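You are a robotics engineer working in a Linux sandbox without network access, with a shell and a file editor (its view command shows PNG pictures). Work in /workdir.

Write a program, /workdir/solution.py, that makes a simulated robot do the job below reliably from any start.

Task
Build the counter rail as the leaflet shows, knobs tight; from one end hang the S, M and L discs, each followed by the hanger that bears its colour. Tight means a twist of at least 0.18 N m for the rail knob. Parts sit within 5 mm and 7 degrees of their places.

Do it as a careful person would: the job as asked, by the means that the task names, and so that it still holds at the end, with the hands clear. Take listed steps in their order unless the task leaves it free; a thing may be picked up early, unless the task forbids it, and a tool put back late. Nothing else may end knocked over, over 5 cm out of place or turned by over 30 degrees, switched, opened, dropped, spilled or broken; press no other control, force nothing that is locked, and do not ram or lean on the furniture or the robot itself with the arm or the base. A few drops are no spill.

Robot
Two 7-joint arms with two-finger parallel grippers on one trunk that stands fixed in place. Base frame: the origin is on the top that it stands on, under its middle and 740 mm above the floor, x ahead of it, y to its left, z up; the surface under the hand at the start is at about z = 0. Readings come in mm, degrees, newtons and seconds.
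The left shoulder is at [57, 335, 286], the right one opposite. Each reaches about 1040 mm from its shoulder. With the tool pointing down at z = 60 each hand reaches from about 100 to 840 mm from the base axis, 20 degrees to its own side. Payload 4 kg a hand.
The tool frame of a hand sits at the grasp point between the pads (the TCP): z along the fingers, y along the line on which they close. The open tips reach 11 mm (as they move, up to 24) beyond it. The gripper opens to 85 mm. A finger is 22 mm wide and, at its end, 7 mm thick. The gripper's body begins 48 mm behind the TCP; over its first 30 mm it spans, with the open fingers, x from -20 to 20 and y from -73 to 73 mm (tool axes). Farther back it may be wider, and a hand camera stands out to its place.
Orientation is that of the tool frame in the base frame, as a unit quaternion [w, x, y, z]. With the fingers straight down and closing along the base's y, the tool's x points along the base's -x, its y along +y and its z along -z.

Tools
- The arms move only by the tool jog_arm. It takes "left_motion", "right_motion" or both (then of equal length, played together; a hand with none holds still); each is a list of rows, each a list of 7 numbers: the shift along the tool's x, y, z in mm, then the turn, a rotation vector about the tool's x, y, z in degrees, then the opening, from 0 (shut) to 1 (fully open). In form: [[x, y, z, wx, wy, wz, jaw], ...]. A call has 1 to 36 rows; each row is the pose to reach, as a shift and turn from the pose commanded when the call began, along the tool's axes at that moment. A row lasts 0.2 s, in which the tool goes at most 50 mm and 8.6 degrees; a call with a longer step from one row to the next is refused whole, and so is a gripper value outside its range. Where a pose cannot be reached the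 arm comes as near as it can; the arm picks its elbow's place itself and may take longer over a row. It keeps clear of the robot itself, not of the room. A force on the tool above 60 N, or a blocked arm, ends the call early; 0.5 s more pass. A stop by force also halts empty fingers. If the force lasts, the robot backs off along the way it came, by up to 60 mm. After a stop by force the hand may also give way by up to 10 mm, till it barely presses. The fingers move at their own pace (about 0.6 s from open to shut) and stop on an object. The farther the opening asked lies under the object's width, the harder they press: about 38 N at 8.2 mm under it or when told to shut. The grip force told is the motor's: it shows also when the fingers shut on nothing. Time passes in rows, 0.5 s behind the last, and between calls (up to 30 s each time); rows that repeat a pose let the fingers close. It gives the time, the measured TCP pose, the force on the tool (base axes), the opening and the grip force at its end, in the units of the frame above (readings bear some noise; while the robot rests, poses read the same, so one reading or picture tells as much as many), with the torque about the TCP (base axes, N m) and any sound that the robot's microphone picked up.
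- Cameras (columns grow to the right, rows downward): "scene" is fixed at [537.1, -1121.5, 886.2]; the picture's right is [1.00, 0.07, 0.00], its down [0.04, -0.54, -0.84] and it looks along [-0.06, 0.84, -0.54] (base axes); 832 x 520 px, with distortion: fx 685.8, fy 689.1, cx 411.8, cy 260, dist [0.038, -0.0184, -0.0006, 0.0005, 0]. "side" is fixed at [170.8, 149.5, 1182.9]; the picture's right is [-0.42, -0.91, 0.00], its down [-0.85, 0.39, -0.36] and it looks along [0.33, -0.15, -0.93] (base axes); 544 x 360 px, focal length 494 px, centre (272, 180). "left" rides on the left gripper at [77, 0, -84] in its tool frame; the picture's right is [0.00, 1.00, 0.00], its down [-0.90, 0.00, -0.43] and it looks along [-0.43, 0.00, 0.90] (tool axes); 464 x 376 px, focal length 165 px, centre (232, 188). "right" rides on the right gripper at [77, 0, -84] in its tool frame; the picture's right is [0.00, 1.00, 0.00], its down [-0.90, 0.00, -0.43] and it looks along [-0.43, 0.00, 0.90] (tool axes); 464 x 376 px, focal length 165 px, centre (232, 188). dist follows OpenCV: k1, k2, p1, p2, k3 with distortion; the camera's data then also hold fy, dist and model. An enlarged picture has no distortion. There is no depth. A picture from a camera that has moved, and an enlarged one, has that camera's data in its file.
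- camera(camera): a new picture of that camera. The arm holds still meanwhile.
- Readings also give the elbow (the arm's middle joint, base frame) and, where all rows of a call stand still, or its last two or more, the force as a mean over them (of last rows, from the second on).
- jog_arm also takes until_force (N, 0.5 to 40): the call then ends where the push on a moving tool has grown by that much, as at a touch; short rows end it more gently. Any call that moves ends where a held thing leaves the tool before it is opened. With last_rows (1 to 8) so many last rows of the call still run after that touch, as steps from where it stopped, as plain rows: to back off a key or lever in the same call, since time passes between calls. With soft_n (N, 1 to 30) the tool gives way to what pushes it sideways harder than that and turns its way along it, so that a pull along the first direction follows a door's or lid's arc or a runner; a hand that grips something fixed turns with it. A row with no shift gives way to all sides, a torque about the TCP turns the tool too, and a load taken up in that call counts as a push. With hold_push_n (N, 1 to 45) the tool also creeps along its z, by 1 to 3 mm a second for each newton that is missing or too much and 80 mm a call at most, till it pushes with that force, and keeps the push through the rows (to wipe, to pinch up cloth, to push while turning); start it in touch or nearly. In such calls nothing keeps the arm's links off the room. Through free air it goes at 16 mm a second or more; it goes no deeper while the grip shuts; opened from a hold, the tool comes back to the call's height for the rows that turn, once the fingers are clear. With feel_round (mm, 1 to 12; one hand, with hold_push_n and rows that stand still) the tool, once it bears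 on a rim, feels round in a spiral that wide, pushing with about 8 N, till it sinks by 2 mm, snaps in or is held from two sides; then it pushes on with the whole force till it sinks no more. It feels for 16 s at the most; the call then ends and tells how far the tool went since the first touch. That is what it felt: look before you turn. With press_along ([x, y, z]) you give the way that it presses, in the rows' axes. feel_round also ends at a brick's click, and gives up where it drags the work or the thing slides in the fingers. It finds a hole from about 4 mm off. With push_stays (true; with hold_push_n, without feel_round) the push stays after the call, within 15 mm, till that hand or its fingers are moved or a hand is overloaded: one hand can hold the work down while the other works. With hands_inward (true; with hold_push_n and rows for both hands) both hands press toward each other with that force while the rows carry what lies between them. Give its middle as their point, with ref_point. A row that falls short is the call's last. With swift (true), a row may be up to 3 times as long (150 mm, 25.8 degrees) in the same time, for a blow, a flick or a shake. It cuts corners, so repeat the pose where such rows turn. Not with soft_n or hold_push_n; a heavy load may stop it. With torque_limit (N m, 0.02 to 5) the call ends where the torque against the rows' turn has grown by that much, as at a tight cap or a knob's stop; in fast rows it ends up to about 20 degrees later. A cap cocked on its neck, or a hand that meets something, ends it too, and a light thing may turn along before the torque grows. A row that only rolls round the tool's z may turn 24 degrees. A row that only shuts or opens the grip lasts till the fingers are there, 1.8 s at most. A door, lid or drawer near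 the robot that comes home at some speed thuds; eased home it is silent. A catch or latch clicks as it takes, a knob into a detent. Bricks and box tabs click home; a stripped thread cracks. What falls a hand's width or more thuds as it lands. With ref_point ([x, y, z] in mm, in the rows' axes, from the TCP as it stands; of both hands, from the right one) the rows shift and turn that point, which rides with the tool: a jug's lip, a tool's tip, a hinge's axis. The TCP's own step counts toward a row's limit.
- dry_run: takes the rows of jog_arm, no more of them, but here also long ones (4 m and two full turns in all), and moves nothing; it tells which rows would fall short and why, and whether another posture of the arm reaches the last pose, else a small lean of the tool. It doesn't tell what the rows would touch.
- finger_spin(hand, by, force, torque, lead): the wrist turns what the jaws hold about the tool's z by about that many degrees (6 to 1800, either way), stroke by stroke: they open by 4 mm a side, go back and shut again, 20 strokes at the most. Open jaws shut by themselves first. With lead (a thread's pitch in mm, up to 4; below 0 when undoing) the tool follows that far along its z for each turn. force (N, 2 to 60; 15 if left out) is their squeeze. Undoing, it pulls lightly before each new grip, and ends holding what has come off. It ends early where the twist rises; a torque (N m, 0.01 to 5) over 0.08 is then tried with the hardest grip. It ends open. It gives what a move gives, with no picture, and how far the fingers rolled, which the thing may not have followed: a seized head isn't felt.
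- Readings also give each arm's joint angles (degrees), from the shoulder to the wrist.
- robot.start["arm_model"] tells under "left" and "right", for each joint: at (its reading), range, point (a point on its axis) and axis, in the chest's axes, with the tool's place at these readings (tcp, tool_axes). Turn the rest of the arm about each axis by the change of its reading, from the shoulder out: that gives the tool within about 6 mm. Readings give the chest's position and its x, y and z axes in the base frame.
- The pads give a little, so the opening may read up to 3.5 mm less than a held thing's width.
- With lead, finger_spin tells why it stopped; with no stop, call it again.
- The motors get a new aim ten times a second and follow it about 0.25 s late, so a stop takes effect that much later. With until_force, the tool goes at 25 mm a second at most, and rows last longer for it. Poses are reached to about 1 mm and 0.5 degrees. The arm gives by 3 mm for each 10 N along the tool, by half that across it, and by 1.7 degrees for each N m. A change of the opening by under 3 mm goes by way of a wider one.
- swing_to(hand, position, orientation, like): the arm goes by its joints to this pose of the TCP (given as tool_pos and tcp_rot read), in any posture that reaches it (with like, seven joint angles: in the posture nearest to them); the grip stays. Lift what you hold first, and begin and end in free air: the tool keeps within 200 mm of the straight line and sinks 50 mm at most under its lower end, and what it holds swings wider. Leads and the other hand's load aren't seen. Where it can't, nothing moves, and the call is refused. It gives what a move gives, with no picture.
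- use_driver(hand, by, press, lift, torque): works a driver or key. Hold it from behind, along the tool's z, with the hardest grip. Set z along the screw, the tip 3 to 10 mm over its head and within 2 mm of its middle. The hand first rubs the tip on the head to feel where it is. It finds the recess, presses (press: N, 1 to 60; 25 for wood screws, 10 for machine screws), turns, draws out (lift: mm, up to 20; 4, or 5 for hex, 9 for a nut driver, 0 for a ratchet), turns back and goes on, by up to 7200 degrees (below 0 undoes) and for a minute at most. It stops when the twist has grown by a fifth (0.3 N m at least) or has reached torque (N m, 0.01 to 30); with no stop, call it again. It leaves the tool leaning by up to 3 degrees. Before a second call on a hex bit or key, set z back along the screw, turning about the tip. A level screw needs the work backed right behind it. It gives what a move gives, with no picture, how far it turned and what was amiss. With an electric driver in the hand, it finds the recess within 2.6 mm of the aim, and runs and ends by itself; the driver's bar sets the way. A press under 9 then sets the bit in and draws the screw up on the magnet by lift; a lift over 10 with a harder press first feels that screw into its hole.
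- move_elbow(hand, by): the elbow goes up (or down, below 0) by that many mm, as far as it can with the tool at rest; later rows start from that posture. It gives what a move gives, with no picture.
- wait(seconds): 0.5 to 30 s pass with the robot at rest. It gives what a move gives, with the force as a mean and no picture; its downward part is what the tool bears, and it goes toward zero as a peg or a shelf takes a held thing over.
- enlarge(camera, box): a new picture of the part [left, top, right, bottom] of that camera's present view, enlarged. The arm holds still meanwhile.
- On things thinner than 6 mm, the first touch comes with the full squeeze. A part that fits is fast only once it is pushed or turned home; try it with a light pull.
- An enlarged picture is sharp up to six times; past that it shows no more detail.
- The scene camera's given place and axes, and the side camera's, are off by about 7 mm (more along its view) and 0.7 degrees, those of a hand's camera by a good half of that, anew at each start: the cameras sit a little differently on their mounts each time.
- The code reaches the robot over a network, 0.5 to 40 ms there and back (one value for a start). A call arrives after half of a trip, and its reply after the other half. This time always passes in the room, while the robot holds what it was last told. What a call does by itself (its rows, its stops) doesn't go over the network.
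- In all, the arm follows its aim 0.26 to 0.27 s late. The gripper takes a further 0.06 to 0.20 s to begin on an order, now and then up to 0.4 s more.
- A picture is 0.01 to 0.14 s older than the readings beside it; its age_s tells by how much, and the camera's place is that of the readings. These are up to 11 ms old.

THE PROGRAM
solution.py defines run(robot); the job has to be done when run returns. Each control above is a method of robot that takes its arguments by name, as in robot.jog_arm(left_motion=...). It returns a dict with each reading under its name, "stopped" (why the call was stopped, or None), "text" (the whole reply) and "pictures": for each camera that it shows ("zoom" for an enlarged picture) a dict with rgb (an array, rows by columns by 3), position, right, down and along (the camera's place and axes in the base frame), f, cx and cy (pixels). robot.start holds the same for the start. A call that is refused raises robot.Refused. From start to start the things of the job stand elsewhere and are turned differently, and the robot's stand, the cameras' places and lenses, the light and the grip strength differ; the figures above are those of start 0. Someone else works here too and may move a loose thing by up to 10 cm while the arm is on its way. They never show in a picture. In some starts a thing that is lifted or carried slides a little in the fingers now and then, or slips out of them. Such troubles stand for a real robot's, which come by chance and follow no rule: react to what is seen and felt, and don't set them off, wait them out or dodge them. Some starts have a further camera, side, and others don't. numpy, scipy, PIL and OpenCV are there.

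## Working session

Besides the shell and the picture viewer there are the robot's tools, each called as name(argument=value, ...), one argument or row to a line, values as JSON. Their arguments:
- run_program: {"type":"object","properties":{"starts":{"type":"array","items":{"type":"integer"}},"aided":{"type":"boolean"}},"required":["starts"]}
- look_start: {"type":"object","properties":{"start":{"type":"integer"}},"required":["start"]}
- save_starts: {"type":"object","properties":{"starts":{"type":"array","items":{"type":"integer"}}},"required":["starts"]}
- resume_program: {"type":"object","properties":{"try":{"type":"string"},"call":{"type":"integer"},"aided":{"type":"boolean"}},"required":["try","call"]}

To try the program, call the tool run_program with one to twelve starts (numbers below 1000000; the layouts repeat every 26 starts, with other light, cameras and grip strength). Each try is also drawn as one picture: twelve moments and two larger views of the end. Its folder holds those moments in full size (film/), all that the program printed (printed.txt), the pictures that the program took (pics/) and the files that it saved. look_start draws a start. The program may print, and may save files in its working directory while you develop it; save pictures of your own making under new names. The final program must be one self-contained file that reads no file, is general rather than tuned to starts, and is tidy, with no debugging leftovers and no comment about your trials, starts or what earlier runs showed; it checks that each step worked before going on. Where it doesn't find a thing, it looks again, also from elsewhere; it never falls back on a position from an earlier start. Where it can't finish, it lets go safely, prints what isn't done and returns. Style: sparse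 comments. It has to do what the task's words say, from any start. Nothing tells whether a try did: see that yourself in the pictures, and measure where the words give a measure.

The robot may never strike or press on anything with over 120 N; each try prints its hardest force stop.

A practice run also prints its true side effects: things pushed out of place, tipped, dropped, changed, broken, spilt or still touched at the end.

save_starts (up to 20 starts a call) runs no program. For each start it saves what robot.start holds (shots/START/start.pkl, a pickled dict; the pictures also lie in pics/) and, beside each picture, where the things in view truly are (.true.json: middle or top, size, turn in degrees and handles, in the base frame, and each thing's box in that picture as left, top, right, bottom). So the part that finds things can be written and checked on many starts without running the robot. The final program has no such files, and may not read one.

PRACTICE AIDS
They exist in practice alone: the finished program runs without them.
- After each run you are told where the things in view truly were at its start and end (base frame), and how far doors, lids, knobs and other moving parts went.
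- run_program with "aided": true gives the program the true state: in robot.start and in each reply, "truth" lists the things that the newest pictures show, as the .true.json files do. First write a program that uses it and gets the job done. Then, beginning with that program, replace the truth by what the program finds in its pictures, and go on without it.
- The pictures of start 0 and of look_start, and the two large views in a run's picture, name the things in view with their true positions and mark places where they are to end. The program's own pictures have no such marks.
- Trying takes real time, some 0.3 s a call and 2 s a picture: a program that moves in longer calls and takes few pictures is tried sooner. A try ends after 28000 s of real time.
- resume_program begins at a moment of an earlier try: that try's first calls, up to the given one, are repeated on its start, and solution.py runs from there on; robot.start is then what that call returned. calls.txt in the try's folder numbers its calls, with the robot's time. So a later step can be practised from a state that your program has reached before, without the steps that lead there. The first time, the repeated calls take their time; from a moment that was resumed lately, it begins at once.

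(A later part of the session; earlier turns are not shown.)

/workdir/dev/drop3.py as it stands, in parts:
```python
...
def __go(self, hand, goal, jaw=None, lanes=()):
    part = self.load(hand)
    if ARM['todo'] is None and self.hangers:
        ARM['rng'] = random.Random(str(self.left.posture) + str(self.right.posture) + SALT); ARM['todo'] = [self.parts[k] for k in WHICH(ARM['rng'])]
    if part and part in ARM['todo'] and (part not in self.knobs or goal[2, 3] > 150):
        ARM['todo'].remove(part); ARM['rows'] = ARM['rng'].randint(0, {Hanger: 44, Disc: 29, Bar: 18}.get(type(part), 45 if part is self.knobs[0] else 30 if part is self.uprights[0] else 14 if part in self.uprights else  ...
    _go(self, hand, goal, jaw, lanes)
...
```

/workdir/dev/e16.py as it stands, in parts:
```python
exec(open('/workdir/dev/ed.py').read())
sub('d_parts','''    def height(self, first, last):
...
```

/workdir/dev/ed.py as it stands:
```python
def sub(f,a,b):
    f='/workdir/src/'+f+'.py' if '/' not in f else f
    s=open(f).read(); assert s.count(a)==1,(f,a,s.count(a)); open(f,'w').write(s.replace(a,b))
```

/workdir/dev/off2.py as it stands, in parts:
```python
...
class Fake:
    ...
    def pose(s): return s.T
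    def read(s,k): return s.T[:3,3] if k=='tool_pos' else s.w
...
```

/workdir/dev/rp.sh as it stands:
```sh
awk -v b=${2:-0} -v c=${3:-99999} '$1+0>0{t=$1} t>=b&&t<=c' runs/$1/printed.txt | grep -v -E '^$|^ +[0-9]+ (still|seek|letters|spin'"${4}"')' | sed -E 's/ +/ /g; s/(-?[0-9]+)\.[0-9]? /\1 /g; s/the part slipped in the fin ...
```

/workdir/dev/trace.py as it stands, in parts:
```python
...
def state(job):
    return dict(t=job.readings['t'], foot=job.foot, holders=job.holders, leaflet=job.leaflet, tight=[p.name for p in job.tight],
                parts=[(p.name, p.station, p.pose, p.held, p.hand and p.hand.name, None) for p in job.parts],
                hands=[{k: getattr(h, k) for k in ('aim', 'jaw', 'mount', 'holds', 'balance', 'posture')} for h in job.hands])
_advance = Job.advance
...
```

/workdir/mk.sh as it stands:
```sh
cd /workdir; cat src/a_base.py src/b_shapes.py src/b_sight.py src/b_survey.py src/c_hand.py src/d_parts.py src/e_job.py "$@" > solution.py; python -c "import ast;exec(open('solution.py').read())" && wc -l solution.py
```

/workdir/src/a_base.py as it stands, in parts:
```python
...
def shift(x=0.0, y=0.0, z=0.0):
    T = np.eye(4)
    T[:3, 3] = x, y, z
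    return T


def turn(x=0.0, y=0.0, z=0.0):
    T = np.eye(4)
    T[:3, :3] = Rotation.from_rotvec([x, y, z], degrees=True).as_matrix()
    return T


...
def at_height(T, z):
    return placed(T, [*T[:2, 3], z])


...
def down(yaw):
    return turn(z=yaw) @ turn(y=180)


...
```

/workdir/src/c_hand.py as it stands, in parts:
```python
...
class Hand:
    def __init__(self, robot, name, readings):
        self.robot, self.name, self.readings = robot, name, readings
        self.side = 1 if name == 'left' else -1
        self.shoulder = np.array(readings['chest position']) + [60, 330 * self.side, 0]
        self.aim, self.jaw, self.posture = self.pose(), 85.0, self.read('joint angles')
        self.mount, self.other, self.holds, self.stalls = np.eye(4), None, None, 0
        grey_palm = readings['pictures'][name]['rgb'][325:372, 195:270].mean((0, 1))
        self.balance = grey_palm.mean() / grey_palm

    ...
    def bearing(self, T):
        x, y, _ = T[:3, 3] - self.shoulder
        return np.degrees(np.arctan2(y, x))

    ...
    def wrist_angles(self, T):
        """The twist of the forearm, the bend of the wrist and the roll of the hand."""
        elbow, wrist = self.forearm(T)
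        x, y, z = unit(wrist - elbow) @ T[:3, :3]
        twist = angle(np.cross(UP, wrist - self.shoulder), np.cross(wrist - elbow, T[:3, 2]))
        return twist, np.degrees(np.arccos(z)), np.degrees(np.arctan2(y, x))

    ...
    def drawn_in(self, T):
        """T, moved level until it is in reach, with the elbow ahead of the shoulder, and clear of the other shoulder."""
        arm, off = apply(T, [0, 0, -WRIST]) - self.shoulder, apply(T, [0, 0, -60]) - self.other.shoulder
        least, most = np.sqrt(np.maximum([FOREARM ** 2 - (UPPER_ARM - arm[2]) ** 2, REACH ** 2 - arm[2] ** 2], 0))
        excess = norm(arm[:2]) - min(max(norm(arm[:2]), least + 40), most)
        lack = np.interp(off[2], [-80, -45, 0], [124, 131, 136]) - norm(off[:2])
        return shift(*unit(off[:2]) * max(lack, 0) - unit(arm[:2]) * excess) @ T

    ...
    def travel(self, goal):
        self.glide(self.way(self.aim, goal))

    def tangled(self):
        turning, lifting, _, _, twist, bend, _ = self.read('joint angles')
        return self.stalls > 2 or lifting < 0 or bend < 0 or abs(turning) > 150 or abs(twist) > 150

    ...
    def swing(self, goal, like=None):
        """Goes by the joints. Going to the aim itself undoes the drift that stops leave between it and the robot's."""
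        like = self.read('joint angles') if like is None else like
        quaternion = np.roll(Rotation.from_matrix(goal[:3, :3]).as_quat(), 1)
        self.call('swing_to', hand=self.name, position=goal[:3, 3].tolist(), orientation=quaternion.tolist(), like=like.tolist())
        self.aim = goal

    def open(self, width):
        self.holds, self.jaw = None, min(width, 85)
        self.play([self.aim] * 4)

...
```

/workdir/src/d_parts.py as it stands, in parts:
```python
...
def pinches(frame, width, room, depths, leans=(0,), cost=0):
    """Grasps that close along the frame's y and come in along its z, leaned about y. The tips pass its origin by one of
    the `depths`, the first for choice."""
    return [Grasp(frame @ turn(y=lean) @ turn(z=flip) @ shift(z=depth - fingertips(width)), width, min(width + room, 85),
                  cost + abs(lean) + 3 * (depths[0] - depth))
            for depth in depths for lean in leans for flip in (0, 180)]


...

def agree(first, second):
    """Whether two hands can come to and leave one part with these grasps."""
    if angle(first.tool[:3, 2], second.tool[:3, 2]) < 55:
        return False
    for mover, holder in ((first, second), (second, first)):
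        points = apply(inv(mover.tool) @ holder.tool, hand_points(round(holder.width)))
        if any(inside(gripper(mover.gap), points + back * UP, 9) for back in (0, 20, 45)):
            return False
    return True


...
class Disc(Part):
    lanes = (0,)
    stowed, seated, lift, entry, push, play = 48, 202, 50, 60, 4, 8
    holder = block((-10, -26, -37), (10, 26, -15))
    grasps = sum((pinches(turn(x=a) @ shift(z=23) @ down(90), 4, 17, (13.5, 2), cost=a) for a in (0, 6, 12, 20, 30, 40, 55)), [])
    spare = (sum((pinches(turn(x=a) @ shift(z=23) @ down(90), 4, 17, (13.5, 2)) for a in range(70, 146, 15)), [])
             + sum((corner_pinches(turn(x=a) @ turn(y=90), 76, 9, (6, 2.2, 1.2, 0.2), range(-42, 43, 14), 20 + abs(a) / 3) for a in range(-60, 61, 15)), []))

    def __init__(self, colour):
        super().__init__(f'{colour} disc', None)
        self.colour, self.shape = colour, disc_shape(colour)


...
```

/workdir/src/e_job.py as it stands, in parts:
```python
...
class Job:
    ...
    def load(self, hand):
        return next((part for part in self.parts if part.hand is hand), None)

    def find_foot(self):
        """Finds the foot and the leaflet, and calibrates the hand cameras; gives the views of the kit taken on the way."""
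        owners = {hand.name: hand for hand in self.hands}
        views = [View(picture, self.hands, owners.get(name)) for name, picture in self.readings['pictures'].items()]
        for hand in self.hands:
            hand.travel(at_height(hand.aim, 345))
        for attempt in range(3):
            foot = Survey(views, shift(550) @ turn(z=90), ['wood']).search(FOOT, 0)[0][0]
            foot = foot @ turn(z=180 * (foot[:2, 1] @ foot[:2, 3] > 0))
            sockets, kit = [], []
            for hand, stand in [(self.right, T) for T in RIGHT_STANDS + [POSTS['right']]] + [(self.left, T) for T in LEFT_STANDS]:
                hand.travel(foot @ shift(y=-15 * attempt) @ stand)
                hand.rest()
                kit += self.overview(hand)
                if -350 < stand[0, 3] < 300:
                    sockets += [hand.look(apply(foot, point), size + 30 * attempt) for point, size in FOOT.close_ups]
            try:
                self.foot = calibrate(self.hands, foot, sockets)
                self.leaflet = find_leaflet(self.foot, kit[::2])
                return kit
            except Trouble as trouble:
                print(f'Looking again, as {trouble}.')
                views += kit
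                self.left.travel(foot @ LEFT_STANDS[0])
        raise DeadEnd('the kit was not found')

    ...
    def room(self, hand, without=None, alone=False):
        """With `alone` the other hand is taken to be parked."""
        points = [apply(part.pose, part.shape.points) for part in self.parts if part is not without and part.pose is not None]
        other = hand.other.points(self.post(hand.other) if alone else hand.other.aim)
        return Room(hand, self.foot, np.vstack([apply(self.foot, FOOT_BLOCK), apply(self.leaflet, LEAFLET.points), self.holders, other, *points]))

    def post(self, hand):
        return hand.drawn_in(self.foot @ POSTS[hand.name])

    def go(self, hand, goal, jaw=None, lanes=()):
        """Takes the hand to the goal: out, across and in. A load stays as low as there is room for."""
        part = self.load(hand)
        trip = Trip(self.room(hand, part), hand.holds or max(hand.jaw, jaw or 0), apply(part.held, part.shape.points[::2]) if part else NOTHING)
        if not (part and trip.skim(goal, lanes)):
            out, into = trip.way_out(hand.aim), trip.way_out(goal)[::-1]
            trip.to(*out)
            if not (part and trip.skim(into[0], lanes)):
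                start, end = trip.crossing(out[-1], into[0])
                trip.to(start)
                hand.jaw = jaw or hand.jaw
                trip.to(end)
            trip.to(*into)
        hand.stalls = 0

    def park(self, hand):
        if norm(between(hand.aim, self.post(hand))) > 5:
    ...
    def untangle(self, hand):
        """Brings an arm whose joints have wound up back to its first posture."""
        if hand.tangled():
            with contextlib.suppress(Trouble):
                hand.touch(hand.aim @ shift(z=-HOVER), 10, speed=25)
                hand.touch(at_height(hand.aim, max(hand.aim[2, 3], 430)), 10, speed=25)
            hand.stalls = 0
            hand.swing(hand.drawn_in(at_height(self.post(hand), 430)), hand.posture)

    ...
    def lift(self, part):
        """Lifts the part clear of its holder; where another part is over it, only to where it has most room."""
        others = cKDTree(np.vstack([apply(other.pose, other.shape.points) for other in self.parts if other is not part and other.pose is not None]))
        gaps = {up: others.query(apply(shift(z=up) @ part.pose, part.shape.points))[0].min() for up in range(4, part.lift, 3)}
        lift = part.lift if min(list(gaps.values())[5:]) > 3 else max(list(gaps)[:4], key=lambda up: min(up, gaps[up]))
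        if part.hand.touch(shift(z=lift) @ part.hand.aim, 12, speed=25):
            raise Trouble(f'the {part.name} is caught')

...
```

```bash
cd /workdir; grep -n "would meet" runs/038_start2*/printed.txt | cut -c1-260; sh dev/rp.sh 038_start211 900 1500 '|guess' | grep -v -E "spot|feel" | head -40
```

```text
runs/038_start202/printed.txt:144:green hanger: left hand out of reach, approached as far as the arm can: row 2 (row 2: the arm would meet the other arm; short by 9.0 mm and 0.0 degrees)
runs/038_start202/printed.txt:148:green hanger: left hand out of reach, approached as far as the arm can: row 1 (row 1: the arm would meet the other arm; short by 4.0 mm and 0.0 degrees)
runs/038_start211/printed.txt:111:green hanger: left hand out of reach, approached as far as the arm can: row 2 (row 2: the arm would meet the other arm; short by 12.0 mm and 0.0 degrees)
runs/038_start211/printed.txt:115:green hanger: left hand out of reach, approached as far as the arm can: row 1 (row 1: the arm would meet the other arm; short by 11.0 mm and 0.0 degrees)
 907 choose red disc left [329 -19 81 126 -127 -0.8] 4 0.00
 908 elbow right [88 -50 100 81 -11 85 89.] [108 -31 151 81 -39 99 117.]
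 943 lower red disc [75 -0 206 -0 0 -0.2] 0 4.36
 954 choose yellow hanger left [-333 8 154 112 -112 25.4] 6 0.00
 955 elbow right [88 -50 100 82 -11 84 89.] [107 -31 150 81 -39 99 116.]
 1006 lower yellow hanger [-74 -0 191 -0 -0 -0.2] 0 -0.57
 1018 choose green hanger left [-389 8 154 112 -112 25.5] 6 0.00
 1018 elbow right [88 -50 100 82 -11 84 89.] [107 -31 150 81 -39 99 116.]
 1026 SHORT left [-378 41 228 113 -113 26.] [78 29 -18 91 38 49 -70.]
green hanger: left hand out of reach, approached as far as the arm can: row 2 (row 2: the arm would meet the o
 1033 choose green hanger left [-389 8 154 112 -112 25.5] 6 0.00
 1034 elbow right [88 -50 100 81 -11 85 89.] [108 -31 151 80 -39 100 116.]
 1038 SHORT left [-378 41 228 113 -113 26.] [78 29 -18 91 38 49 -70.]
green hanger: left hand out of reach, approached as far as the arm can: row 1 (row 1: the arm would meet the o
 1044 choose green hanger right [-381 -49 81 115 -120 -62.7] 6 41.73
 1060 SHORT right [-344 -142 430 -134 84 33.] [115 -22 104 81 3 117 -33.]
green hanger: right hand out of reach, approached as far as the arm can: row 21 (row 21: joint 6 at its end (1
 1060 SHORT right [-344 -142 431 -134 84 33.] [116 -22 106 80 3 118 -32.]
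 1067 choose green hanger right [-381 -49 81 -99 -96 2.7] 6 41.73
 1072 SHORT right [-344 -143 429 -122 -89 -12.] [116 -22 106 80 3 118 105.]
green hanger: right hand out of reach, approached as far as the arm can: row 16 (row 16: joint 6 at its end (1
 1073 SHORT right [-343 -143 429 -122 -89 -12.] [117 -21 108 80 2 118 106.]
 1075 choose green hanger right [-389 -35 94 -94 95 48.8] 14 36
 1081 elbow right [99 -28 107 89 -12 117 -32.] [100 -28 108 89 -12 117 -32.]
 1083 elbow right [100 -32 98 93 -11 118 -58.] [100 -32 98 93 -11 118 -58.]
 1086 elbow right [113 -60 120 116 16 77 -53.] [140 -42 166 115 -6 76 -15.]
 1102 offer green hanger right [-56 56 399 -73 95 47.1] [-48 87 467 101 -133 13.4]
 1112 choose green hanger left [-48 87 471 102 -134 12 ] 6 0.00
 1162 elbow right [92 -44 101 82 -16 88 68.] [109 -27 146 81 -38 101 91.]
 1177 elbow right [88 -50 100 81 -11 85 89.] [108 -31 151 80 -39 99 116.]
 1204 lower green hanger [25 -0 191 0 0 -0.1] 0 -0.25
 1216 choose red hanger left [-279 9 154 112 -112 25.5] 6 0.00
 1217 elbow right [88 -50 100 81 -11 85 89.] [107 -31 150 81 -39 99 116.]
 1269 lower red hanger [125 -1 190 0 0 -0.1] 0 -0.70
 1282 elbow right [88 -50 100 81 -11 84 89.] [107 -31 150 81 -39 99 116.]
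 1302 foot None [-0 0 -0 0 -0 -0.1] 0.28
 1315 elbow right [88 -50 100 82 -11 84 89.] [107 -31 150 81 -39 99 116.]
The rail is built and hung.
RSS 293 CPU 144
END 1318 [] 
```

```bash
cd /workdir; python - <<'E'
import pickle,glob,numpy as np
for d in sorted(glob.glob('runs/038*')):
    L=pickle.load(open(d+'/log.pkl','rb')); s=L['states'][0]
    print(d, s['foot'][:2,3].round(), [h['posture'].round().tolist() for h in s['hands']])
E
head -30 runs/038_start211/printed.txt | cut -c1-150; ls shots | head -40 | tr '\n' ' '; python - <<'E'
import pickle,glob
for d in sorted(glob.glob('/workdir/shots/*/start.pkl'),key=lambda s:int(s.split('/')[-2])):
    s=pickle.load(open(d,'rb')); print(d.split('/')[-2], s['left_joint angles'], s['right_joint angles'], s['right_tool_pos'], s['chest position'])
E
```

```text
runs/038_start200 [488.  35.] [[-20.0, 24.0, 32.0, 78.0, -13.0, 81.0, -128.0], [-18.0, 18.0, -56.0, 84.0, 15.0, 85.0, 142.0]]
runs/038_start201 [488.  35.] [[-26.0, 23.0, 23.0, 74.0, -9.0, 85.0, -132.0], [-11.0, 19.0, -46.0, 93.0, 14.0, 74.0, 143.0]]
runs/038_start202 [453.  -0.] [[-22.0, 25.0, 22.0, 83.0, -9.0, 74.0, -136.0], [120.0, -31.0, 75.0, 103.0, 30.0, 86.0, 130.0]]
runs/038_start203 [488.  35.] [[-24.0, 23.0, 27.0, 69.0, -10.0, 90.0, -131.0], [-10.0, 19.0, -46.0, 92.0, 14.0, 75.0, 142.0]]
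runs/038_start204 [488.  35.] [[-29.0, 23.0, 18.0, 78.0, -7.0, 79.0, -133.0], [-6.0, 16.0, -41.0, 80.0, 10.0, 87.0, 146.0]]
runs/038_start205 [488.  36.] [[-29.0, 24.0, 18.0, 80.0, -7.0, 78.0, -133.0], [-33.0, 18.0, -69.0, 88.0, 17.0, 85.0, 143.0]]
runs/038_start206 [487.  35.] [[-33.0, 24.0, 12.0, 81.0, -5.0, 75.0, -135.0], [-3.0, 15.0, -37.0, 80.0, 9.0, 87.0, 147.0]]
runs/038_start207 [488.  35.] [[-29.0, 23.0, 19.0, 67.0, -7.0, 91.0, -133.0], [-35.0, 20.0, -75.0, 86.0, 19.0, 88.0, 141.0]]
runs/038_start208 [489.  35.] [[-24.0, 23.0, 27.0, 72.0, -10.0, 87.0, -130.0], [-35.0, 41.0, -79.0, 81.0, 40.0, 90.0, 139.0]]
runs/038_start209 [488.  35.] [[-29.0, 22.0, 18.0, 72.0, -7.0, 87.0, -133.0], [-9.0, 14.0, -41.0, 83.0, 9.0, 86.0, 148.0]]
runs/038_start210 [488.  35.] [[-26.0, 23.0, 23.0, 71.0, -9.0, 88.0, -132.0], [-32.0, 33.0, -70.0, 89.0, 31.0, 80.0, 140.0]]
runs/038_start211 [452.   0.] [[-19.0, 24.0, 26.0, 79.0, -10.0, 80.0, -135.0], [131.0, -28.0, 82.0, 92.0, 28.0, 92.0, 132.0]]
     2 elbow right [131. -29.  83.  95.  29.  89. 131.] [142.  -8. 121.  95.   7.  81. 158.]
    24 elbow right [153. -47.  71.  97.  44.  99.  44.] [152. -14. 113.  97.  14.  78.  82.]
    31 elbow right [ 92. -38. 121.  82. -26.  90. 104.] [112. -29. 160.  82. -42. 102. 120.]
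    75 leaflet None [-21.9 201.9   0.1   0.    0.  -11. ] 0.59
    75 seek    first upright [370.1  79.8 190.   -0.   -0.   89.8] 0.59
    75 seek    second upright [280.   79.8 190.2   0.1   0.1 -89.6] 0.60
    75 seek    bar [  -0.  -130.4   28.4   -2.6   -0.    -0. ] 0.61
    75 seek    first knob [ 280.1 -125.    24.3   -0.1   -0.2  -17.8] 0.75
    75 seek    second knob [ 370.2 -125.    24.    -0.    -0.3  -57.1] 0.71
    75 seek    yellow disc [385.5 -19.8  46.5  -0.5  -0.  179.9] 0.57
    75 seek    green disc [275.1 -19.8  47.6  -0.   -0.2  -0.1] 0.46
    75 seek    red disc [329.3 -19.9  47.5  -0.    0.8  -0.1] 0.44
    75 letters None [('yellow', [0.22, -0.16, 0.42]), ('green', [0.17, 1.41, 0.11]), ('red', [0.5, 0.29, 2.19])]
    75 seek    yellow hanger [-334.1  -20.3  138.3    0.1    0.5   -0.1] 0.58
    75 seek    green hanger [-389.3  -20.2  138.1    0.     0.5    0. ] 0.59
    75 seek    red hanger [-279.2  -20.   138.5   -0.     0.5   -0. ] 0.64
   133 choose  first upright left [ 280.    79.8  184.4 -127.7  126.7    0.1] 16 0.00
   134 elbow right [ 88. -50. 100.  81. -11.  85.  89.] [108. -31. 151.  80. -39.  99. 117.]
   143 spot    first upright [280.2  80.1 189.    0.2   0.3 -89.1] 0.70 pics 61-64
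   147 spot    first upright [280.   80.3 189.    0.4   0.5 -89.3] 0.81 pics 65-66
   152 feel    first upright [280.3  80.6 228.5  -0.    0.1 -88.9] 0.68 pics 67-70 -1.10 15.80
   165 feel    first upright [-189.9    1.2  234.4   -0.3   -0.1  -90.1] 0.62 pics 71-74 -1.00 15.80
   171 lower   first upright [-190.2    0.2  194.4   -0.1   -0.   -90. ] 0 -0.64
   176 spot    first upright [-190.1   -0.3  194.     0.6    0.5  -91.4] 0.67 pics 75-78
   183 choose  second upright left [ 370.1   79.8  184.2 -127.   127.5   -0. ] 16 0.00
   184 elbow right [ 88. -50. 100.  81. -11.  84.  89.] [107. -31. 150.  81. -39.  99. 116.]
   195 spot    second upright [370.   79.8 189.4   0.1  -0.1  90.3] 0.69 pics 79-82
   200 spot    second upright [370.4  80.2 189.4   0.3  -0.2  90.3] 0.79 pics 83-84
   205 feel    second upright [369.6  79.5 229.1   0.2  -0.   90.6] 0.67 pics 85-88 -1.40 15.90
   212 feel    second upright [190.5  -0.1 232.7   0.   -0.   90.4] 0.63 pics 89-92 -0.90 15.90
0 1 10 11 12 13 14 15 16 17 18 19 2 20 21 22 23 24 25 26 27 28 29 3 30 31 32 33 34 35 36 37 38 39 4 5 6 7 8 9 0 [-32.9, 23.7, 12.0, 81.2, -5.0, 75.6, -134.9] [-7.1, 17.8, -42.3, 87.3, 12.1, 79.6, 143.9] [429.3, -165.0, 322.5] [-0.2, 0.3, 285.8]
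1 [-32.7, 23.7, 12.4, 81.2, -5.1, 75.7, -134.7] [-32.3, 30.1, -70.1, 81.5, 28.2, 87.6, 143.7] [479.1, -257.2, 333.2] [-0.1, -0.0, 285.8]
2 [-32.5, 23.8, 12.5, 81.3, -5.2, 75.4, -134.7] [-13.4, 19.0, -47.7, 95.2, 14.6, 72.3, 142.8] [422.4, -181.6, 281.7] [0.0, -0.0, 285.8]
3 [-17.9, 23.3, 29.0, 72.7, -11.0, 86.7, -134.5] [-35.2, 30.4, -73.1, 82.4, 29.0, 88.1, 143.5] [473.9, -266.4, 334.9] [-0.0, 0.1, 285.7]
4 [-25.6, 24.4, 15.6, 83.0, -6.7, 73.4, -138.1] [-40.8, 38.0, -83.9, 90.2, 37.9, 86.0, 135.5] [465.6, -281.0, 294.1] [-0.0, -0.1, 285.7]
5 [-27.7, 23.5, 20.2, 78.2, -8.0, 79.7, -132.3] [-19.9, 22.5, -61.1, 89.9, 19.9, 79.4, 136.9] [425.1, -175.4, 311.8] [0.2, -0.0, 285.8]
6 [-25.9, 22.9, 23.5, 73.9, -8.9, 85.0, -131.5] [-14.3, 19.4, -48.2, 96.8, 15.2, 70.6, 142.6] [421.1, -184.9, 272.1] [-0.1, -0.0, 285.6]
7 [-25.6, 23.0, 24.1, 73.0, -9.3, 85.8, -131.3] [-40.0, 31.2, -78.0, 84.3, 30.5, 88.6, 143.2] [464.9, -282.0, 335.6] [-0.0, 0.2, 285.7]
8 [-32.8, 23.5, 12.1, 80.2, -4.9, 76.8, -134.9] [-21.0, 17.9, -56.6, 89.2, 15.0, 81.0, 143.3] [418.3, -190.8, 331.0] [-0.1, 0.0, 285.8]
9 [-24.2, 23.3, 26.0, 75.8, -10.1, 83.2, -130.4] [-20.9, 16.3, -55.6, 85.3, 13.4, 85.3, 145.3] [417.0, -193.9, 358.0] [-0.0, -0.2, 285.7]
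10 [-24.7, 22.9, 26.4, 68.4, -10.0, 90.9, -130.9] [-28.7, 20.6, -69.3, 86.0, 19.2, 86.6, 139.5] [415.2, -197.8, 356.1] [0.1, -0.1, 286.0]
11 [-25.3, 24.4, 16.3, 83.1, -6.9, 73.4, -137.9] [-27.4, 18.4, -64.3, 88.1, 16.6, 83.9, 142.5] [413.7, -201.0, 346.3] [-0.1, -0.0, 285.7]
12 [-24.0, 23.8, 18.3, 81.0, -7.5, 76.5, -137.3] [-39.6, 32.9, -66.9, 86.3, 30.4, 80.9, 151.2] [496.4, -324.8, 286.2] [0.1, 0.1, 285.7]
13 [-26.4, 22.9, 23.3, 68.1, -8.9, 90.8, -132.1] [-39.9, 18.4, -76.5, 87.6, 17.9, 88.0, 143.5] [399.9, -227.2, 368.9] [0.1, 0.1, 285.9]
14 [-29.0, 22.9, 18.3, 75.2, -7.1, 83.0, -133.2] [-15.5, 18.9, -54.1, 83.6, 15.2, 85.2, 141.6] [426.1, -173.1, 352.0] [-0.2, 0.0, 285.9]
15 [-27.3, 23.3, 20.9, 77.5, -8.2, 80.7, -132.1] [-9.7, 15.0, -40.8, 89.3, 9.9, 79.4, 148.0] [420.9, -185.2, 327.1] [-0.0, 0.0, 286.0]
16 [-24.4, 23.7, 25.6, 77.8, -10.1, 80.8, -130.4] [-10.3, 19.7, -46.4, 91.9, 14.6, 74.8, 141.6] [428.0, -168.2, 293.1] [0.2, -0.0, 285.8]
17 [-35.6, 23.8, 8.0, 82.6, -3.3, 73.9, -136.2] [-21.5, 22.5, -66.0, 82.4, 20.5, 88.2, 136.5] [425.1, -174.8, 359.4] [0.0, 0.1, 285.7]
18 [-33.3, 23.3, 11.5, 81.1, -4.7, 76.1, -135.0] [-11.6, 13.2, -41.3, 85.7, 8.7, 84.4, 150.2] [416.9, -194.3, 357.4] [-0.1, 0.2, 285.8]
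19 [-32.9, 23.5, 12.0, 81.3, -4.9, 75.7, -134.8] [-10.3, 21.0, -47.0, 94.3, 16.0, 71.7, 140.2] [428.2, -167.2, 274.2] [0.2, -0.0, 286.0]
20 [-18.2, 23.4, 28.3, 73.1, -10.9, 86.1, -134.7] [-43.3, 28.5, -77.3, 84.3, 27.7, 89.0, 147.1] [456.0, -295.7, 346.8] [-0.2, -0.0, 285.9]
21 [-34.0, 22.3, 10.7, 75.3, -4.1, 82.7, -135.6] [-4.8, 19.5, -40.2, 91.6, 13.0, 73.7, 142.5] [431.5, -159.1, 287.3] [-0.1, -0.0, 285.8]
22 [-24.4, 23.8, 25.4, 78.5, -10.1, 80.0, -130.3] [-35.7, 31.4, -71.9, 87.4, 29.9, 82.9, 142.6] [472.6, -268.1, 303.1] [0.0, -0.1, 285.9]
23 [-26.9, 22.6, 22.4, 69.5, -8.4, 89.4, -132.2] [-36.4, 30.8, -72.7, 86.1, 29.5, 84.6, 143.2] [471.7, -270.6, 314.5] [0.1, 0.1, 285.9]
24 [-31.9, 23.5, 13.5, 79.9, -5.5, 77.2, -134.4] [-24.5, 33.1, -64.1, 83.9, 29.8, 81.4, 139.6] [494.8, -225.3, 288.8] [-0.1, -0.1, 285.7]
25 [-23.6, 23.7, 26.8, 77.6, -10.6, 81.1, -130.0] [-40.1, 31.9, -78.3, 85.5, 31.2, 87.7, 142.4] [465.2, -281.7, 327.6] [0.1, -0.1, 285.7]
26 [-29.1, 22.2, 18.8, 69.9, -7.0, 89.1, -133.2] [-35.2, 33.1, -71.9, 89.7, 31.7, 80.4, 140.5] [474.3, -265.5, 283.6] [0.1, -0.0, 285.8]
27 [-21.2, 24.2, 30.7, 78.1, -12.3, 80.8, -128.4] [-38.9, 28.5, -74.0, 82.6, 27.4, 88.9, 146.4] [464.7, -282.0, 346.2] [-0.1, 0.1, 285.7]
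28 [-22.5, 23.8, 28.6, 78.7, -11.3, 80.3, -129.1] [-17.1, 29.9, -52.2, 82.9, 23.7, 78.7, 144.0] [500.5, -211.7, 284.6] [0.1, 0.0, 285.9]
29 [-12.9, 24.6, 37.1, 75.0, -14.6, 85.1, -131.3] [-11.6, 14.1, -41.2, 90.7, 9.4, 78.8, 149.3] [417.0, -193.6, 325.4] [0.1, 0.0, 285.7]
30 [-15.6, 24.2, 32.1, 76.1, -12.7, 83.2, -133.0] [-26.8, 30.6, -64.1, 83.1, 27.5, 83.2, 142.8] [488.3, -238.7, 307.2] [0.1, -0.1, 285.7]
31 [-19.2, 24.8, 33.8, 79.5, -13.7, 79.7, -127.1] [-35.8, 20.7, -76.6, 85.6, 20.1, 89.4, 139.9] [406.7, -214.5, 371.2] [0.0, 0.0, 285.6]
32 [-26.8, 22.6, 22.5, 69.6, -8.4, 89.3, -132.1] [-21.7, 17.6, -56.6, 90.4, 14.9, 79.9, 143.7] [416.9, -194.3, 325.6] [0.0, 0.2, 285.7]
33 [-29.6, 23.5, 17.1, 79.6, -6.9, 77.9, -133.2] [-19.9, 16.3, -54.7, 84.9, 13.3, 85.6, 145.2] [417.8, -191.8, 359.1] [0.0, -0.1, 285.8]
34 [-26.5, 23.9, 21.9, 80.0, -8.9, 77.8, -131.4] [-27.1, 23.3, -54.2, 83.0, 18.9, 83.3, 152.9] [475.7, -262.9, 330.0] [-0.1, -0.1, 285.8]
35 [-26.2, 23.3, 22.7, 76.3, -8.8, 82.1, -131.6] [-4.4, 17.9, -39.5, 86.9, 11.5, 79.3, 144.1] [431.0, -159.8, 320.9] [-0.1, -0.0, 285.9]
36 [-21.4, 24.1, 30.3, 78.1, -12.1, 80.8, -128.5] [-24.7, 17.0, -59.1, 89.6, 14.7, 81.7, 144.6] [413.7, -200.8, 336.9] [-0.1, -0.2, 285.6]
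37 [-16.6, 4.8, 21.4, 91.5, -1.8, 84.1, -141.9] [-35.8, 33.3, -72.6, 90.2, 32.1, 80.3, 140.3] [473.2, -267.3, 282.2] [-0.3, -0.1, 285.7]
38 [-15.5, 24.5, 32.1, 78.3, -12.9, 80.8, -132.7] [-30.1, 29.9, -68.0, 80.8, 27.6, 87.3, 143.7] [482.6, -250.3, 332.3] [-0.0, -0.1, 285.8]
39 [-35.3, 24.1, 8.4, 83.3, -3.6, 72.9, -136.0] [-8.1, 15.4, -40.6, 85.6, 10.0, 82.7, 147.2] [424.3, -177.3, 344.1] [-0.1, -0.0, 285.9]
```

```bash
cd /workdir; rm -rf src_v4; cp -r src src_v4; python - <<'E'
exec(open('dev/ed.py').read())
sub('c_hand',"""        self.aim, self.jaw, self.posture = self.pose(), 85.0, self.read('joint angles')
""","""        self.aim, self.jaw = self.pose(), 85.0
""")
sub('c_hand',"""    def open(self, width):""","""    def unwind(self, goal):
        \"\"\"Swings to the goal in the plain posture, with the elbow up.\"\"\"
        self.stalls = 0
        self.swing(goal, np.array([-self.side * self.bearing(goal), 25, 0, 80, 0, 80, -self.side * self.wrist_angles(goal)[2]]))

    def open(self, width):""")
sub('e_job',"""            hand.travel(at_height(hand.aim, 345))
""","""            hand.travel(at_height(hand.aim, 345))
            if hand.tangled():
                hand.unwind(at_height(hand.aim, 400))
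""")
sub('e_job',"""        \"\"\"Brings an arm whose joints have wound up back to its first posture.\"\"\"
""","")
sub('e_job',"""            hand.stalls = 0
            hand.swing(hand.drawn_in(at_height(self.post(hand), 430)), hand.posture)
""","""            hand.unwind(hand.drawn_in(at_height(self.post(hand), 430)))
""")
sub('d_parts',"""    grasps = sum((pinches(turn(x=a) @ shift(z=23) @ down(90), 4, 17, (13.5, 2), cost=a) for a in (0, 6, 12, 20, 30, 40, 55)), [])
    spare = (sum((pinches(turn(x=a) @ shift(z=23) @ down(90), 4, 17, (13.5, 2)) for a in range(70, 146, 15)), [])
""","""    grasps = disc_pinches((0, 6, 12, 20, 30, 40, 55), 1)
    spare = (disc_pinches(range(70, 176, 15), 0)
""")
sub('d_parts',"""def agree(first, second):""","""def disc_pinches(angles, cost_per_degree):
    \"\"\"Grasps of a disc's faces from these sides of it, aimed at its middle or past it.\"\"\"
    return sum((pinches(turn(x=a) @ shift(0, y, z) @ down(90), 4, 17, (13.5, 2), cost=a * cost_per_degree + 2.5 * abs(y))
                for a in angles for y, z in ((0, 23), (-28, 15), (28, 15))), [])


def agree(first, second):""")
sub('dev/trace.py',", 'balance', 'posture')",", 'balance')")
sub('dev/drop3.py',"str(self.left.posture) + str(self.right.posture) + SALT","str(self.left.robot.start['left_joint angles']) + SALT")
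E
grep -n posture dev/*.py | cut -c1-160; sh mk.sh dev/trace.py; head -20 dev/off2.py | cut -c1-200; export OMP_NUM_THREADS=1 OPENBLAS_NUM_THREADS=1; timeout 300 python dev/rep2.py 038_start210 943 'yellow disc' 3;  timeout 300 python dev/rep2.py 038_start210 1038 'green disc' 3
```

```text
dev/drop2.py:22:        ARM['rng'] = random.Random(str(self.left.posture) + str(self.right.posture) + SALT); ARM['todo'] = [self.parts[k] for k in WHICH(ARM['rn
dev/meet.py:14:            L.swing(shift(y=260) @ TL, L.posture); R.swing(TR, R.posture); R.rest(); L.rest()
1788 solution.py
import pickle, sys, time
sys.path.insert(0,'/workdir/dev')
from mont import montage,label
for _f in ('a_base','b_shapes','b_sight','b_survey','c_hand','d_parts','e_job'): exec(compile(open(f'/workdir/src/{_f}.py').read(),_f,'exec'))
np.set_printoptions(suppress=True,precision=1,linewidth=220)
class Fake:
    def __init__(s,name): s.name=name; s.mount=np.eye(4); s.balance=np.ones(3); s.T=shift(0,0,3000); s.w=85.
    def pose(s): return s.T
    def read(s,k): return s.T[:3,3] if k=='tool_pos' else s.w
class Log:
        d=pickle.load(open(f'/workdir/runs/{path}/log.pkl','rb')); s.path,s.states=path,d.get('states'); s.log,s.notes,s.F=d['log'],d['notes'],d['foot']
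        s.H={n:Fake(n) for n in('left','right')}
        for n,h in s.H.items(): h.mount,h.balance=d['mounts'][n]
    def __getitem__(s,i):
        e=s.log[i]
        for n,h in s.H.items(): h.T,h.w=e['tools'][n]
        pic=dict(e['pic'])
        if 'at' in e:
            f=open(f'/workdir/runs/{s.path}/pics.bin','rb'); f.seek(e['at']); pic['rgb']=pickle.load(f)
942.6
   left 4 98,-70,215 97,-62,241 96,-54,268 94,-46,294 [ 94 -46 294] load 99 hand 40 arm 119 {}
   left 7 119,-30,294 143,-14,294 168,1,294 193,17,294 217,33,294 242,49,294 267,65,294 [267  65 294] load 99 hand 26 arm 141 {}
   left 5 273,60,260 279,54,227 285,49,193 292,44,160 298,39,126 [298  39 126] load 99 hand 37 arm 127 {}
   left 14 296,38,122 289,37,109 282,35,95 275,34,82 268,32,69 [266  31  64] load 99 hand 1 arm 124 {'until_force': 8}
   left 10 266,31,69 266,31,79 266,31,89 266,31,99 266,31,109 [266  31 114] load 0 hand 2 arm 125 {'until_force': 12}
   left 21 263,34,138 249,47,254 228,34,324 159,31,304 71,31,304 [ 71  31 304] load 15 hand 29 arm 138 {}
   left 12 53,31,304 -1,30,314 -54,30,314 -107,30,304 [-125   30  284] load 12 hand 49 arm 176 {}
   left 5 -125,30,272 -125,30,260 -125,30,248 -125,30,236 -125,30,224 [-125   30  224] load 1 hand 13 arm 176 {}
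   left 6 -125,31,236 -125,32,248 -125,33,259 -125,35,271 -125,36,282 -125,37,294 [-125   37  294] load 99 hand 7 arm 177 {}
l4/28
1038.4
   left 4 98,-70,215 97,-62,242 95,-54,268 94,-46,294 [ 94 -46 294] load 99 hand 40 arm 119 {}
   left 5 126,-39,294 159,-31,294 191,-24,294 224,-16,294 256,-8,294 [256  -8 294] load 99 hand 29 arm 138 {}
   left 2 262,-17,271 267,-25,249 [267 -25 249] load 99 hand 35 arm 139 {}
   left 3 273,-36,196 277,-42,169 280,-48,143 [280 -48 143] load 99 hand 17 arm 122 {'until_force': 6}
   left 14 279,-48,138 279,-48,123 278,-48,108 278,-48,93 277,-48,78 [277 -48  73] load 99 hand 1 arm 114 {'until_force': 8}
   left 2 277,-48,76 277,-48,80 [277 -48  80] load 1 hand 4 arm 115 {'until_force': 12}
TROUBLE there is no way out
l4/2
TROUBLE there is no way out

TROUBLE there is no way out
```

```bash
cd /workdir; python - <<'E'
exec(open('dev/ed.py').read())
sub('e_job',"""        \"\"\"Lifts the part clear of its holder; where another part is over it, only to where it has most room.\"\"\"""",
"""        \"\"\"Lifts the part clear of its holder; where it could hook under another part, only to where it has most room.\"\"\"""")
sub('e_job',"""        lift = part.lift if min(list(gaps.values())[5:]) > 3 else max""","""        lift = part.lift if part in self.discs or min(list(gaps.values())[5:]) > 3 else max""")
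E
export OMP_NUM_THREADS=1 OPENBLAS_NUM_THREADS=1; (timeout 300 python dev/rep2.py 038_start210 1038 'green disc' 3 | cut -c1-150; timeout 400 python dev/mock.py nom ) > /tmp/a.txt 2>&1 & timeout 500 python dev/mock.py "[5,7]" 0 12 | cut -c1-170; wait; cat /tmp/a.txt
```

```text
5 0 yellow disc [ 267. -109.   13.] ok l76/0 > r4/20 > l4/81 3s 
5 1 yellow disc [ 237. -126.   13.] ok l76/14 > r4/54 > l4/73 5s 
5 2 yellow disc [-220.  100.   13.] ok r76/0 > l4/71 2s 
5 3 yellow disc [ 242. -166.   13.] ok l76/14 > r4/53 > l4/75 6s 
5 4 yellow disc [298. -86.  13.] ok l76/14 > r4/16 > l4/85 3s 
5 5 yellow disc [ 318. -136.   13.] ok l76/14 > r4/40 > l4/81 3s 
5 6 yellow disc [289. -95.  13.] ok l76/0 > r4/70 > l4/81 3s 
5 7 yellow disc [  12. -129.   13.] ok r76/0 > l4/71 2s 
5 8 yellow disc [-140.   97.   13.] ok r76/0 > l4/23 3s 
5 9 yellow disc [-81. 101.  13.] ok r76/0 > l4/47 2s 
5 10 yellow disc [ 241. -118.   13.] ok r76/28 > l4/62 2s 
5 11 yellow disc [ 378. -122.   13.] ok l76/28 > r4/62 > l4/14 3s 
7 0 red disc [  10. -175.   13.] ok r76/0 > l4/71 2s 
7 1 red disc [ 390. -128.   13.] ok l76/28 > r4/83 > l4/75 3s 
7 2 red disc [   6. -177.   13.] ok r76/0 > l4/71 1s 
7 3 red disc [193. -97.  13.] ok r76/14 > l4/16 2s 
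7 4 red disc [ -24. -126.   13.] ok r76/0 > l4/71 2s 
7 5 red disc [ -51. -146.   13.] ok r76/0 > l4/71 1s 
7 6 red disc [378. -60.  13.] ok l76/14 > r4/77 > l4/70 2s 
7 7 red disc [ 235. -122.   13.] ok r76/28 > l4/61 2s 
7 8 red disc [ 203. -137.   13.] ok r76/28 > l4/64 1s 
7 9 red disc [ 287. -142.   13.] ok l76/14 > r4/55 > l4/81 4s 
7 10 red disc [ 317. -170.   13.] ok l76/28 > r4/60 > l4/30 3s 
7 11 red disc [ 196. -168.   13.] ok r76/42 > l4/63 3s 
1038.4
   left 4 98,-70,215 97,-62,242 95,-54,268 94,-46,294 [ 94 -46 294] load 99 hand 40 arm 119 {}
   left 5 126,-39,294 159,-31,294 191,-24,294 224,-16,294 256,-8,294 [256  -8 294] load 99 hand 29 arm 138 {}
   left 2 262,-17,271 267,-25,249 [267 -25 249] load 99 hand 35 arm 139 {}
   left 3 273,-36,196 277,-42,169 280,-48,143 [280 -48 143] load 99 hand 17 arm 122 {'until_force': 6}
   left 14 279,-48,138 279,-48,123 278,-48,108 278,-48,93 277,-48,78 [277 -48  73] load 99 hand 1 arm 114 {'until_force': 8}
   left 10 277,-48,78 277,-48,88 277,-48,98 277,-48,108 277,-48,118 [277 -48 123] load 1 hand 4 arm 115 {'until_force': 12}
   left 5 292,-49,143 290,-46,163 287,-49,163 280,-46,163 276,-45,178 [276 -45 178] load 14 hand 18 arm 117 {}
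   left 2 273,-44,193 266,-41,213 [266 -41 213] load 40 hand 19 arm 129 {'until_force': 6}
   left 21 259,-39,223 226,-20,309 151,-29,333 73,-29,313 -25,-29,303 [-25 -29 303] load 25 hand 21 arm 136 {}
   left 5 -25,-29,275 -25,-29,263 -25,-29,251 -25,-29,239 -25,-29,227 [-25 -29 227] load 1 hand 13 arm 162 {}
   left 6 -25,-29,239 -25,-29,251 -25,-29,262 -25,-29,274 -25,-29,286 -25,-29,297 [-25 -29 297] load 99 hand 7 arm 163 {}
l4/2
0 first upright ok l16/0 0.8s 18 []
0 second upright ok l16/0 0.5s 15 []
0 bar ok l8/0 0.5s 16 []
0 first knob ok l28/8 put8/68 l28/0 2.4s 31 []
0 second knob ok l28/16 put16/68 l28/0 1.8s 32 []
0 yellow disc ok l4/6 0.8s 22 []
0 green disc ok l4/0 1.5s 19 []
0 red disc ok l4/0 0.6s 17 []
0 yellow hanger ok l6/26 1.0s 26 []
0 green hanger ok l6/26 1.1s 26 []
0 red hanger ok l6/26 1.0s 25 []
1 first upright ok l16/0 0.7s 18 []
1 second upright ok l16/0 0.4s 14 []
1 bar ok l8/0 0.5s 16 []
1 first knob ok l28/8 put8/68 l28/0 2.2s 31 []
1 second knob ok l28/16 put16/68 l28/0 1.5s 28 []
1 yellow disc ok l4/0 0.8s 22 []
1 green disc ok l4/0 1.4s 20 []
1 red disc ok l4/0 0.6s 17 []
1 yellow hanger ok l6/26 0.9s 25 []
1 green hanger ok l6/26 1.1s 25 []
1 red hanger ok l6/26 1.0s 25 []
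```

```bash
cd /workdir; grep -h -E "choose +(first|second) knob|put " runs/038_start2{00,01,02,04,06,09,11}/printed.txt | cut -c1-110
```

```text
   230 choose  first knob left [ 279.1 -123.2   40.1  149.8  -91.5   10.9] 27.60 0.64
   247 put     first knob [ 210.   -99.9   24.8   -0.    -0.  -162.9] 8.00 68
   255 choose  first knob left [ 210.4  -99.9   39.8 -153.4   93.7    0.2] 27.60 0
   471 choose  second knob left [ 368.1 -121.4   39.6  146.3  -87.6   21.1] 27.60 2.56
   487 put     second knob [ 210.  -100.    24.8   -0.1   -0.  -131.8] 16.01 68
   500 choose  second knob left [ 209.1  -99.6   39.4  145.7 -105.4   -0.1] 27.60 0
   227 choose  first knob left [ 278.8 -123.2   40.1  153.8  -85.1   11.2] 27.60 0.64
   242 put     first knob [210.  -99.9  24.8  -0.3   0.  162.2] 7.99 68
   251 choose  first knob left [ 209.5 -100.1   39.4 -157.4   87.2   -0.1] 27.60 0
   471 choose  second knob left [ 367.7 -121.5   39.3  149.9  -82.2   21.7] 27.60 2.56
   487 put     second knob [ 210.1 -100.    24.8    0.     0.2  102.5] 16.01 68
   498 choose  second knob left [210.6 -99.   38.9 157.9 -86.4  -0.2] 27.60 0
   277 choose  first knob left [ 279.1 -122.9   40.1  146.7  -95.8   10.6] 27.60 0.64
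   296 put     first knob [ 269.9 -100.    24.8    0.    -0.2  -86.4] 8.00 68
   311 choose  first knob left [ 269.9  -99.8   40.2 -150.8   98.3   -0.1] 27.60 0
   535 choose  second knob left [ 368.  -121.3   39.2  144.3  -90.5   20.7] 27.60 2.56
   557 put     second knob [ 269.9 -100.    24.8   -0.1    0.1  -64.2] 16.01 68
   575 choose  second knob left [269.2 -99.2  39.2 152.3 -95.8  -0.1] 27.60 0
   242 choose  first knob left [ 278.5 -123.4   40.2  159.7  -74.5   11.7] 27.60 0.64
   258 put     first knob [ 209.9 -100.    24.8   -0.    -0.1  -90. ] 8.11 68
   269 choose  first knob left [ 210.1  -99.    39.8 -147.3  103.2    0.3] 27.60 0
   490 choose  second knob left [ 368.3 -121.4   39.3  145.4  -88.7   20.9] 27.60 2.56
   508 put     second knob [ 210.  -100.    24.8    0.    -0.1  -43. ] 16.01 68
   518 choose  second knob left [ 210.  -100.6   39.4 -153.6   93.7   -0.1] 27.60 0
   244 choose  first knob left [ 278.8 -122.8   39.8  153.8  -85.    11.3] 27.60 0.64
   259 put     first knob [210.  -99.9  24.8  -0.2  -0.1 162.1] 8.01 68
   268 choose  first knob left [ 209.9 -100.8   39.6 -157.4   87.     0.1] 27.60 0
   486 choose  second knob left [ 367.8 -121.2   38.9  150.5  -81.5   21.6] 27.60 2.56
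   503 put     second knob [ 209.9 -100.    24.8    0.1   -0.1  -76.7] 16.01 68
   514 choose  second knob left [ 209.8 -100.4   39.3 -158.4   85.5   -0.3] 27.60 0
   232 choose  first knob left [ 278.8 -123.3   40.5  153.7  -85.3   11.3] 27.60 0.64
   247 put     first knob [ 210.  -100.1   24.8   -0.1    0.3  -18.3] 8.01 68
   256 choose  first knob left [209.5 -99.5  39.7 157.2 -87.1  -0.5] 27.60 0
   475 choose  second knob left [ 367.5 -121.7   39.7  153.9  -75.7   22.1] 27.60 2.56
   492 put     second knob [ 210.  -100.    24.8    0.2   -0.   137.6] 16.01 68
   505 choose  second knob left [ 209.8 -100.    39.5 -153.8   93.3    0.3] 27.60 0
   278 choose  first knob left [ 278.9 -123.2   39.6  153.9  -84.9   11.1] 27.60 0.64
   298 put     first knob [ 270.  -100.1   24.8   -0.1   -0.2  -18. ] 8.00 68
   312 choose  first knob left [ 269.8 -100.    39.3 -157.6   87.    -0. ] 27.60 0
   538 choose  second knob left [ 367.8 -121.4   38.9  150.2  -81.8   21.6] 27.60 2.56
   558 put     second knob [ 269.9 -100.    24.8    0.    -0.   -56.9] 16.01 68
   577 choose  second knob left [ 269.7  -99.3   39.  -158.    85.8   -0.3] 27.60 0
```

```bash
cd /workdir; sh mk.sh dev/trace.py; df -h /workdir | tail -1; du -sh runs
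```

```text
1788 solution.py
/dev/vda        252G  7.6G   74G  10% /
6.0G	runs
```

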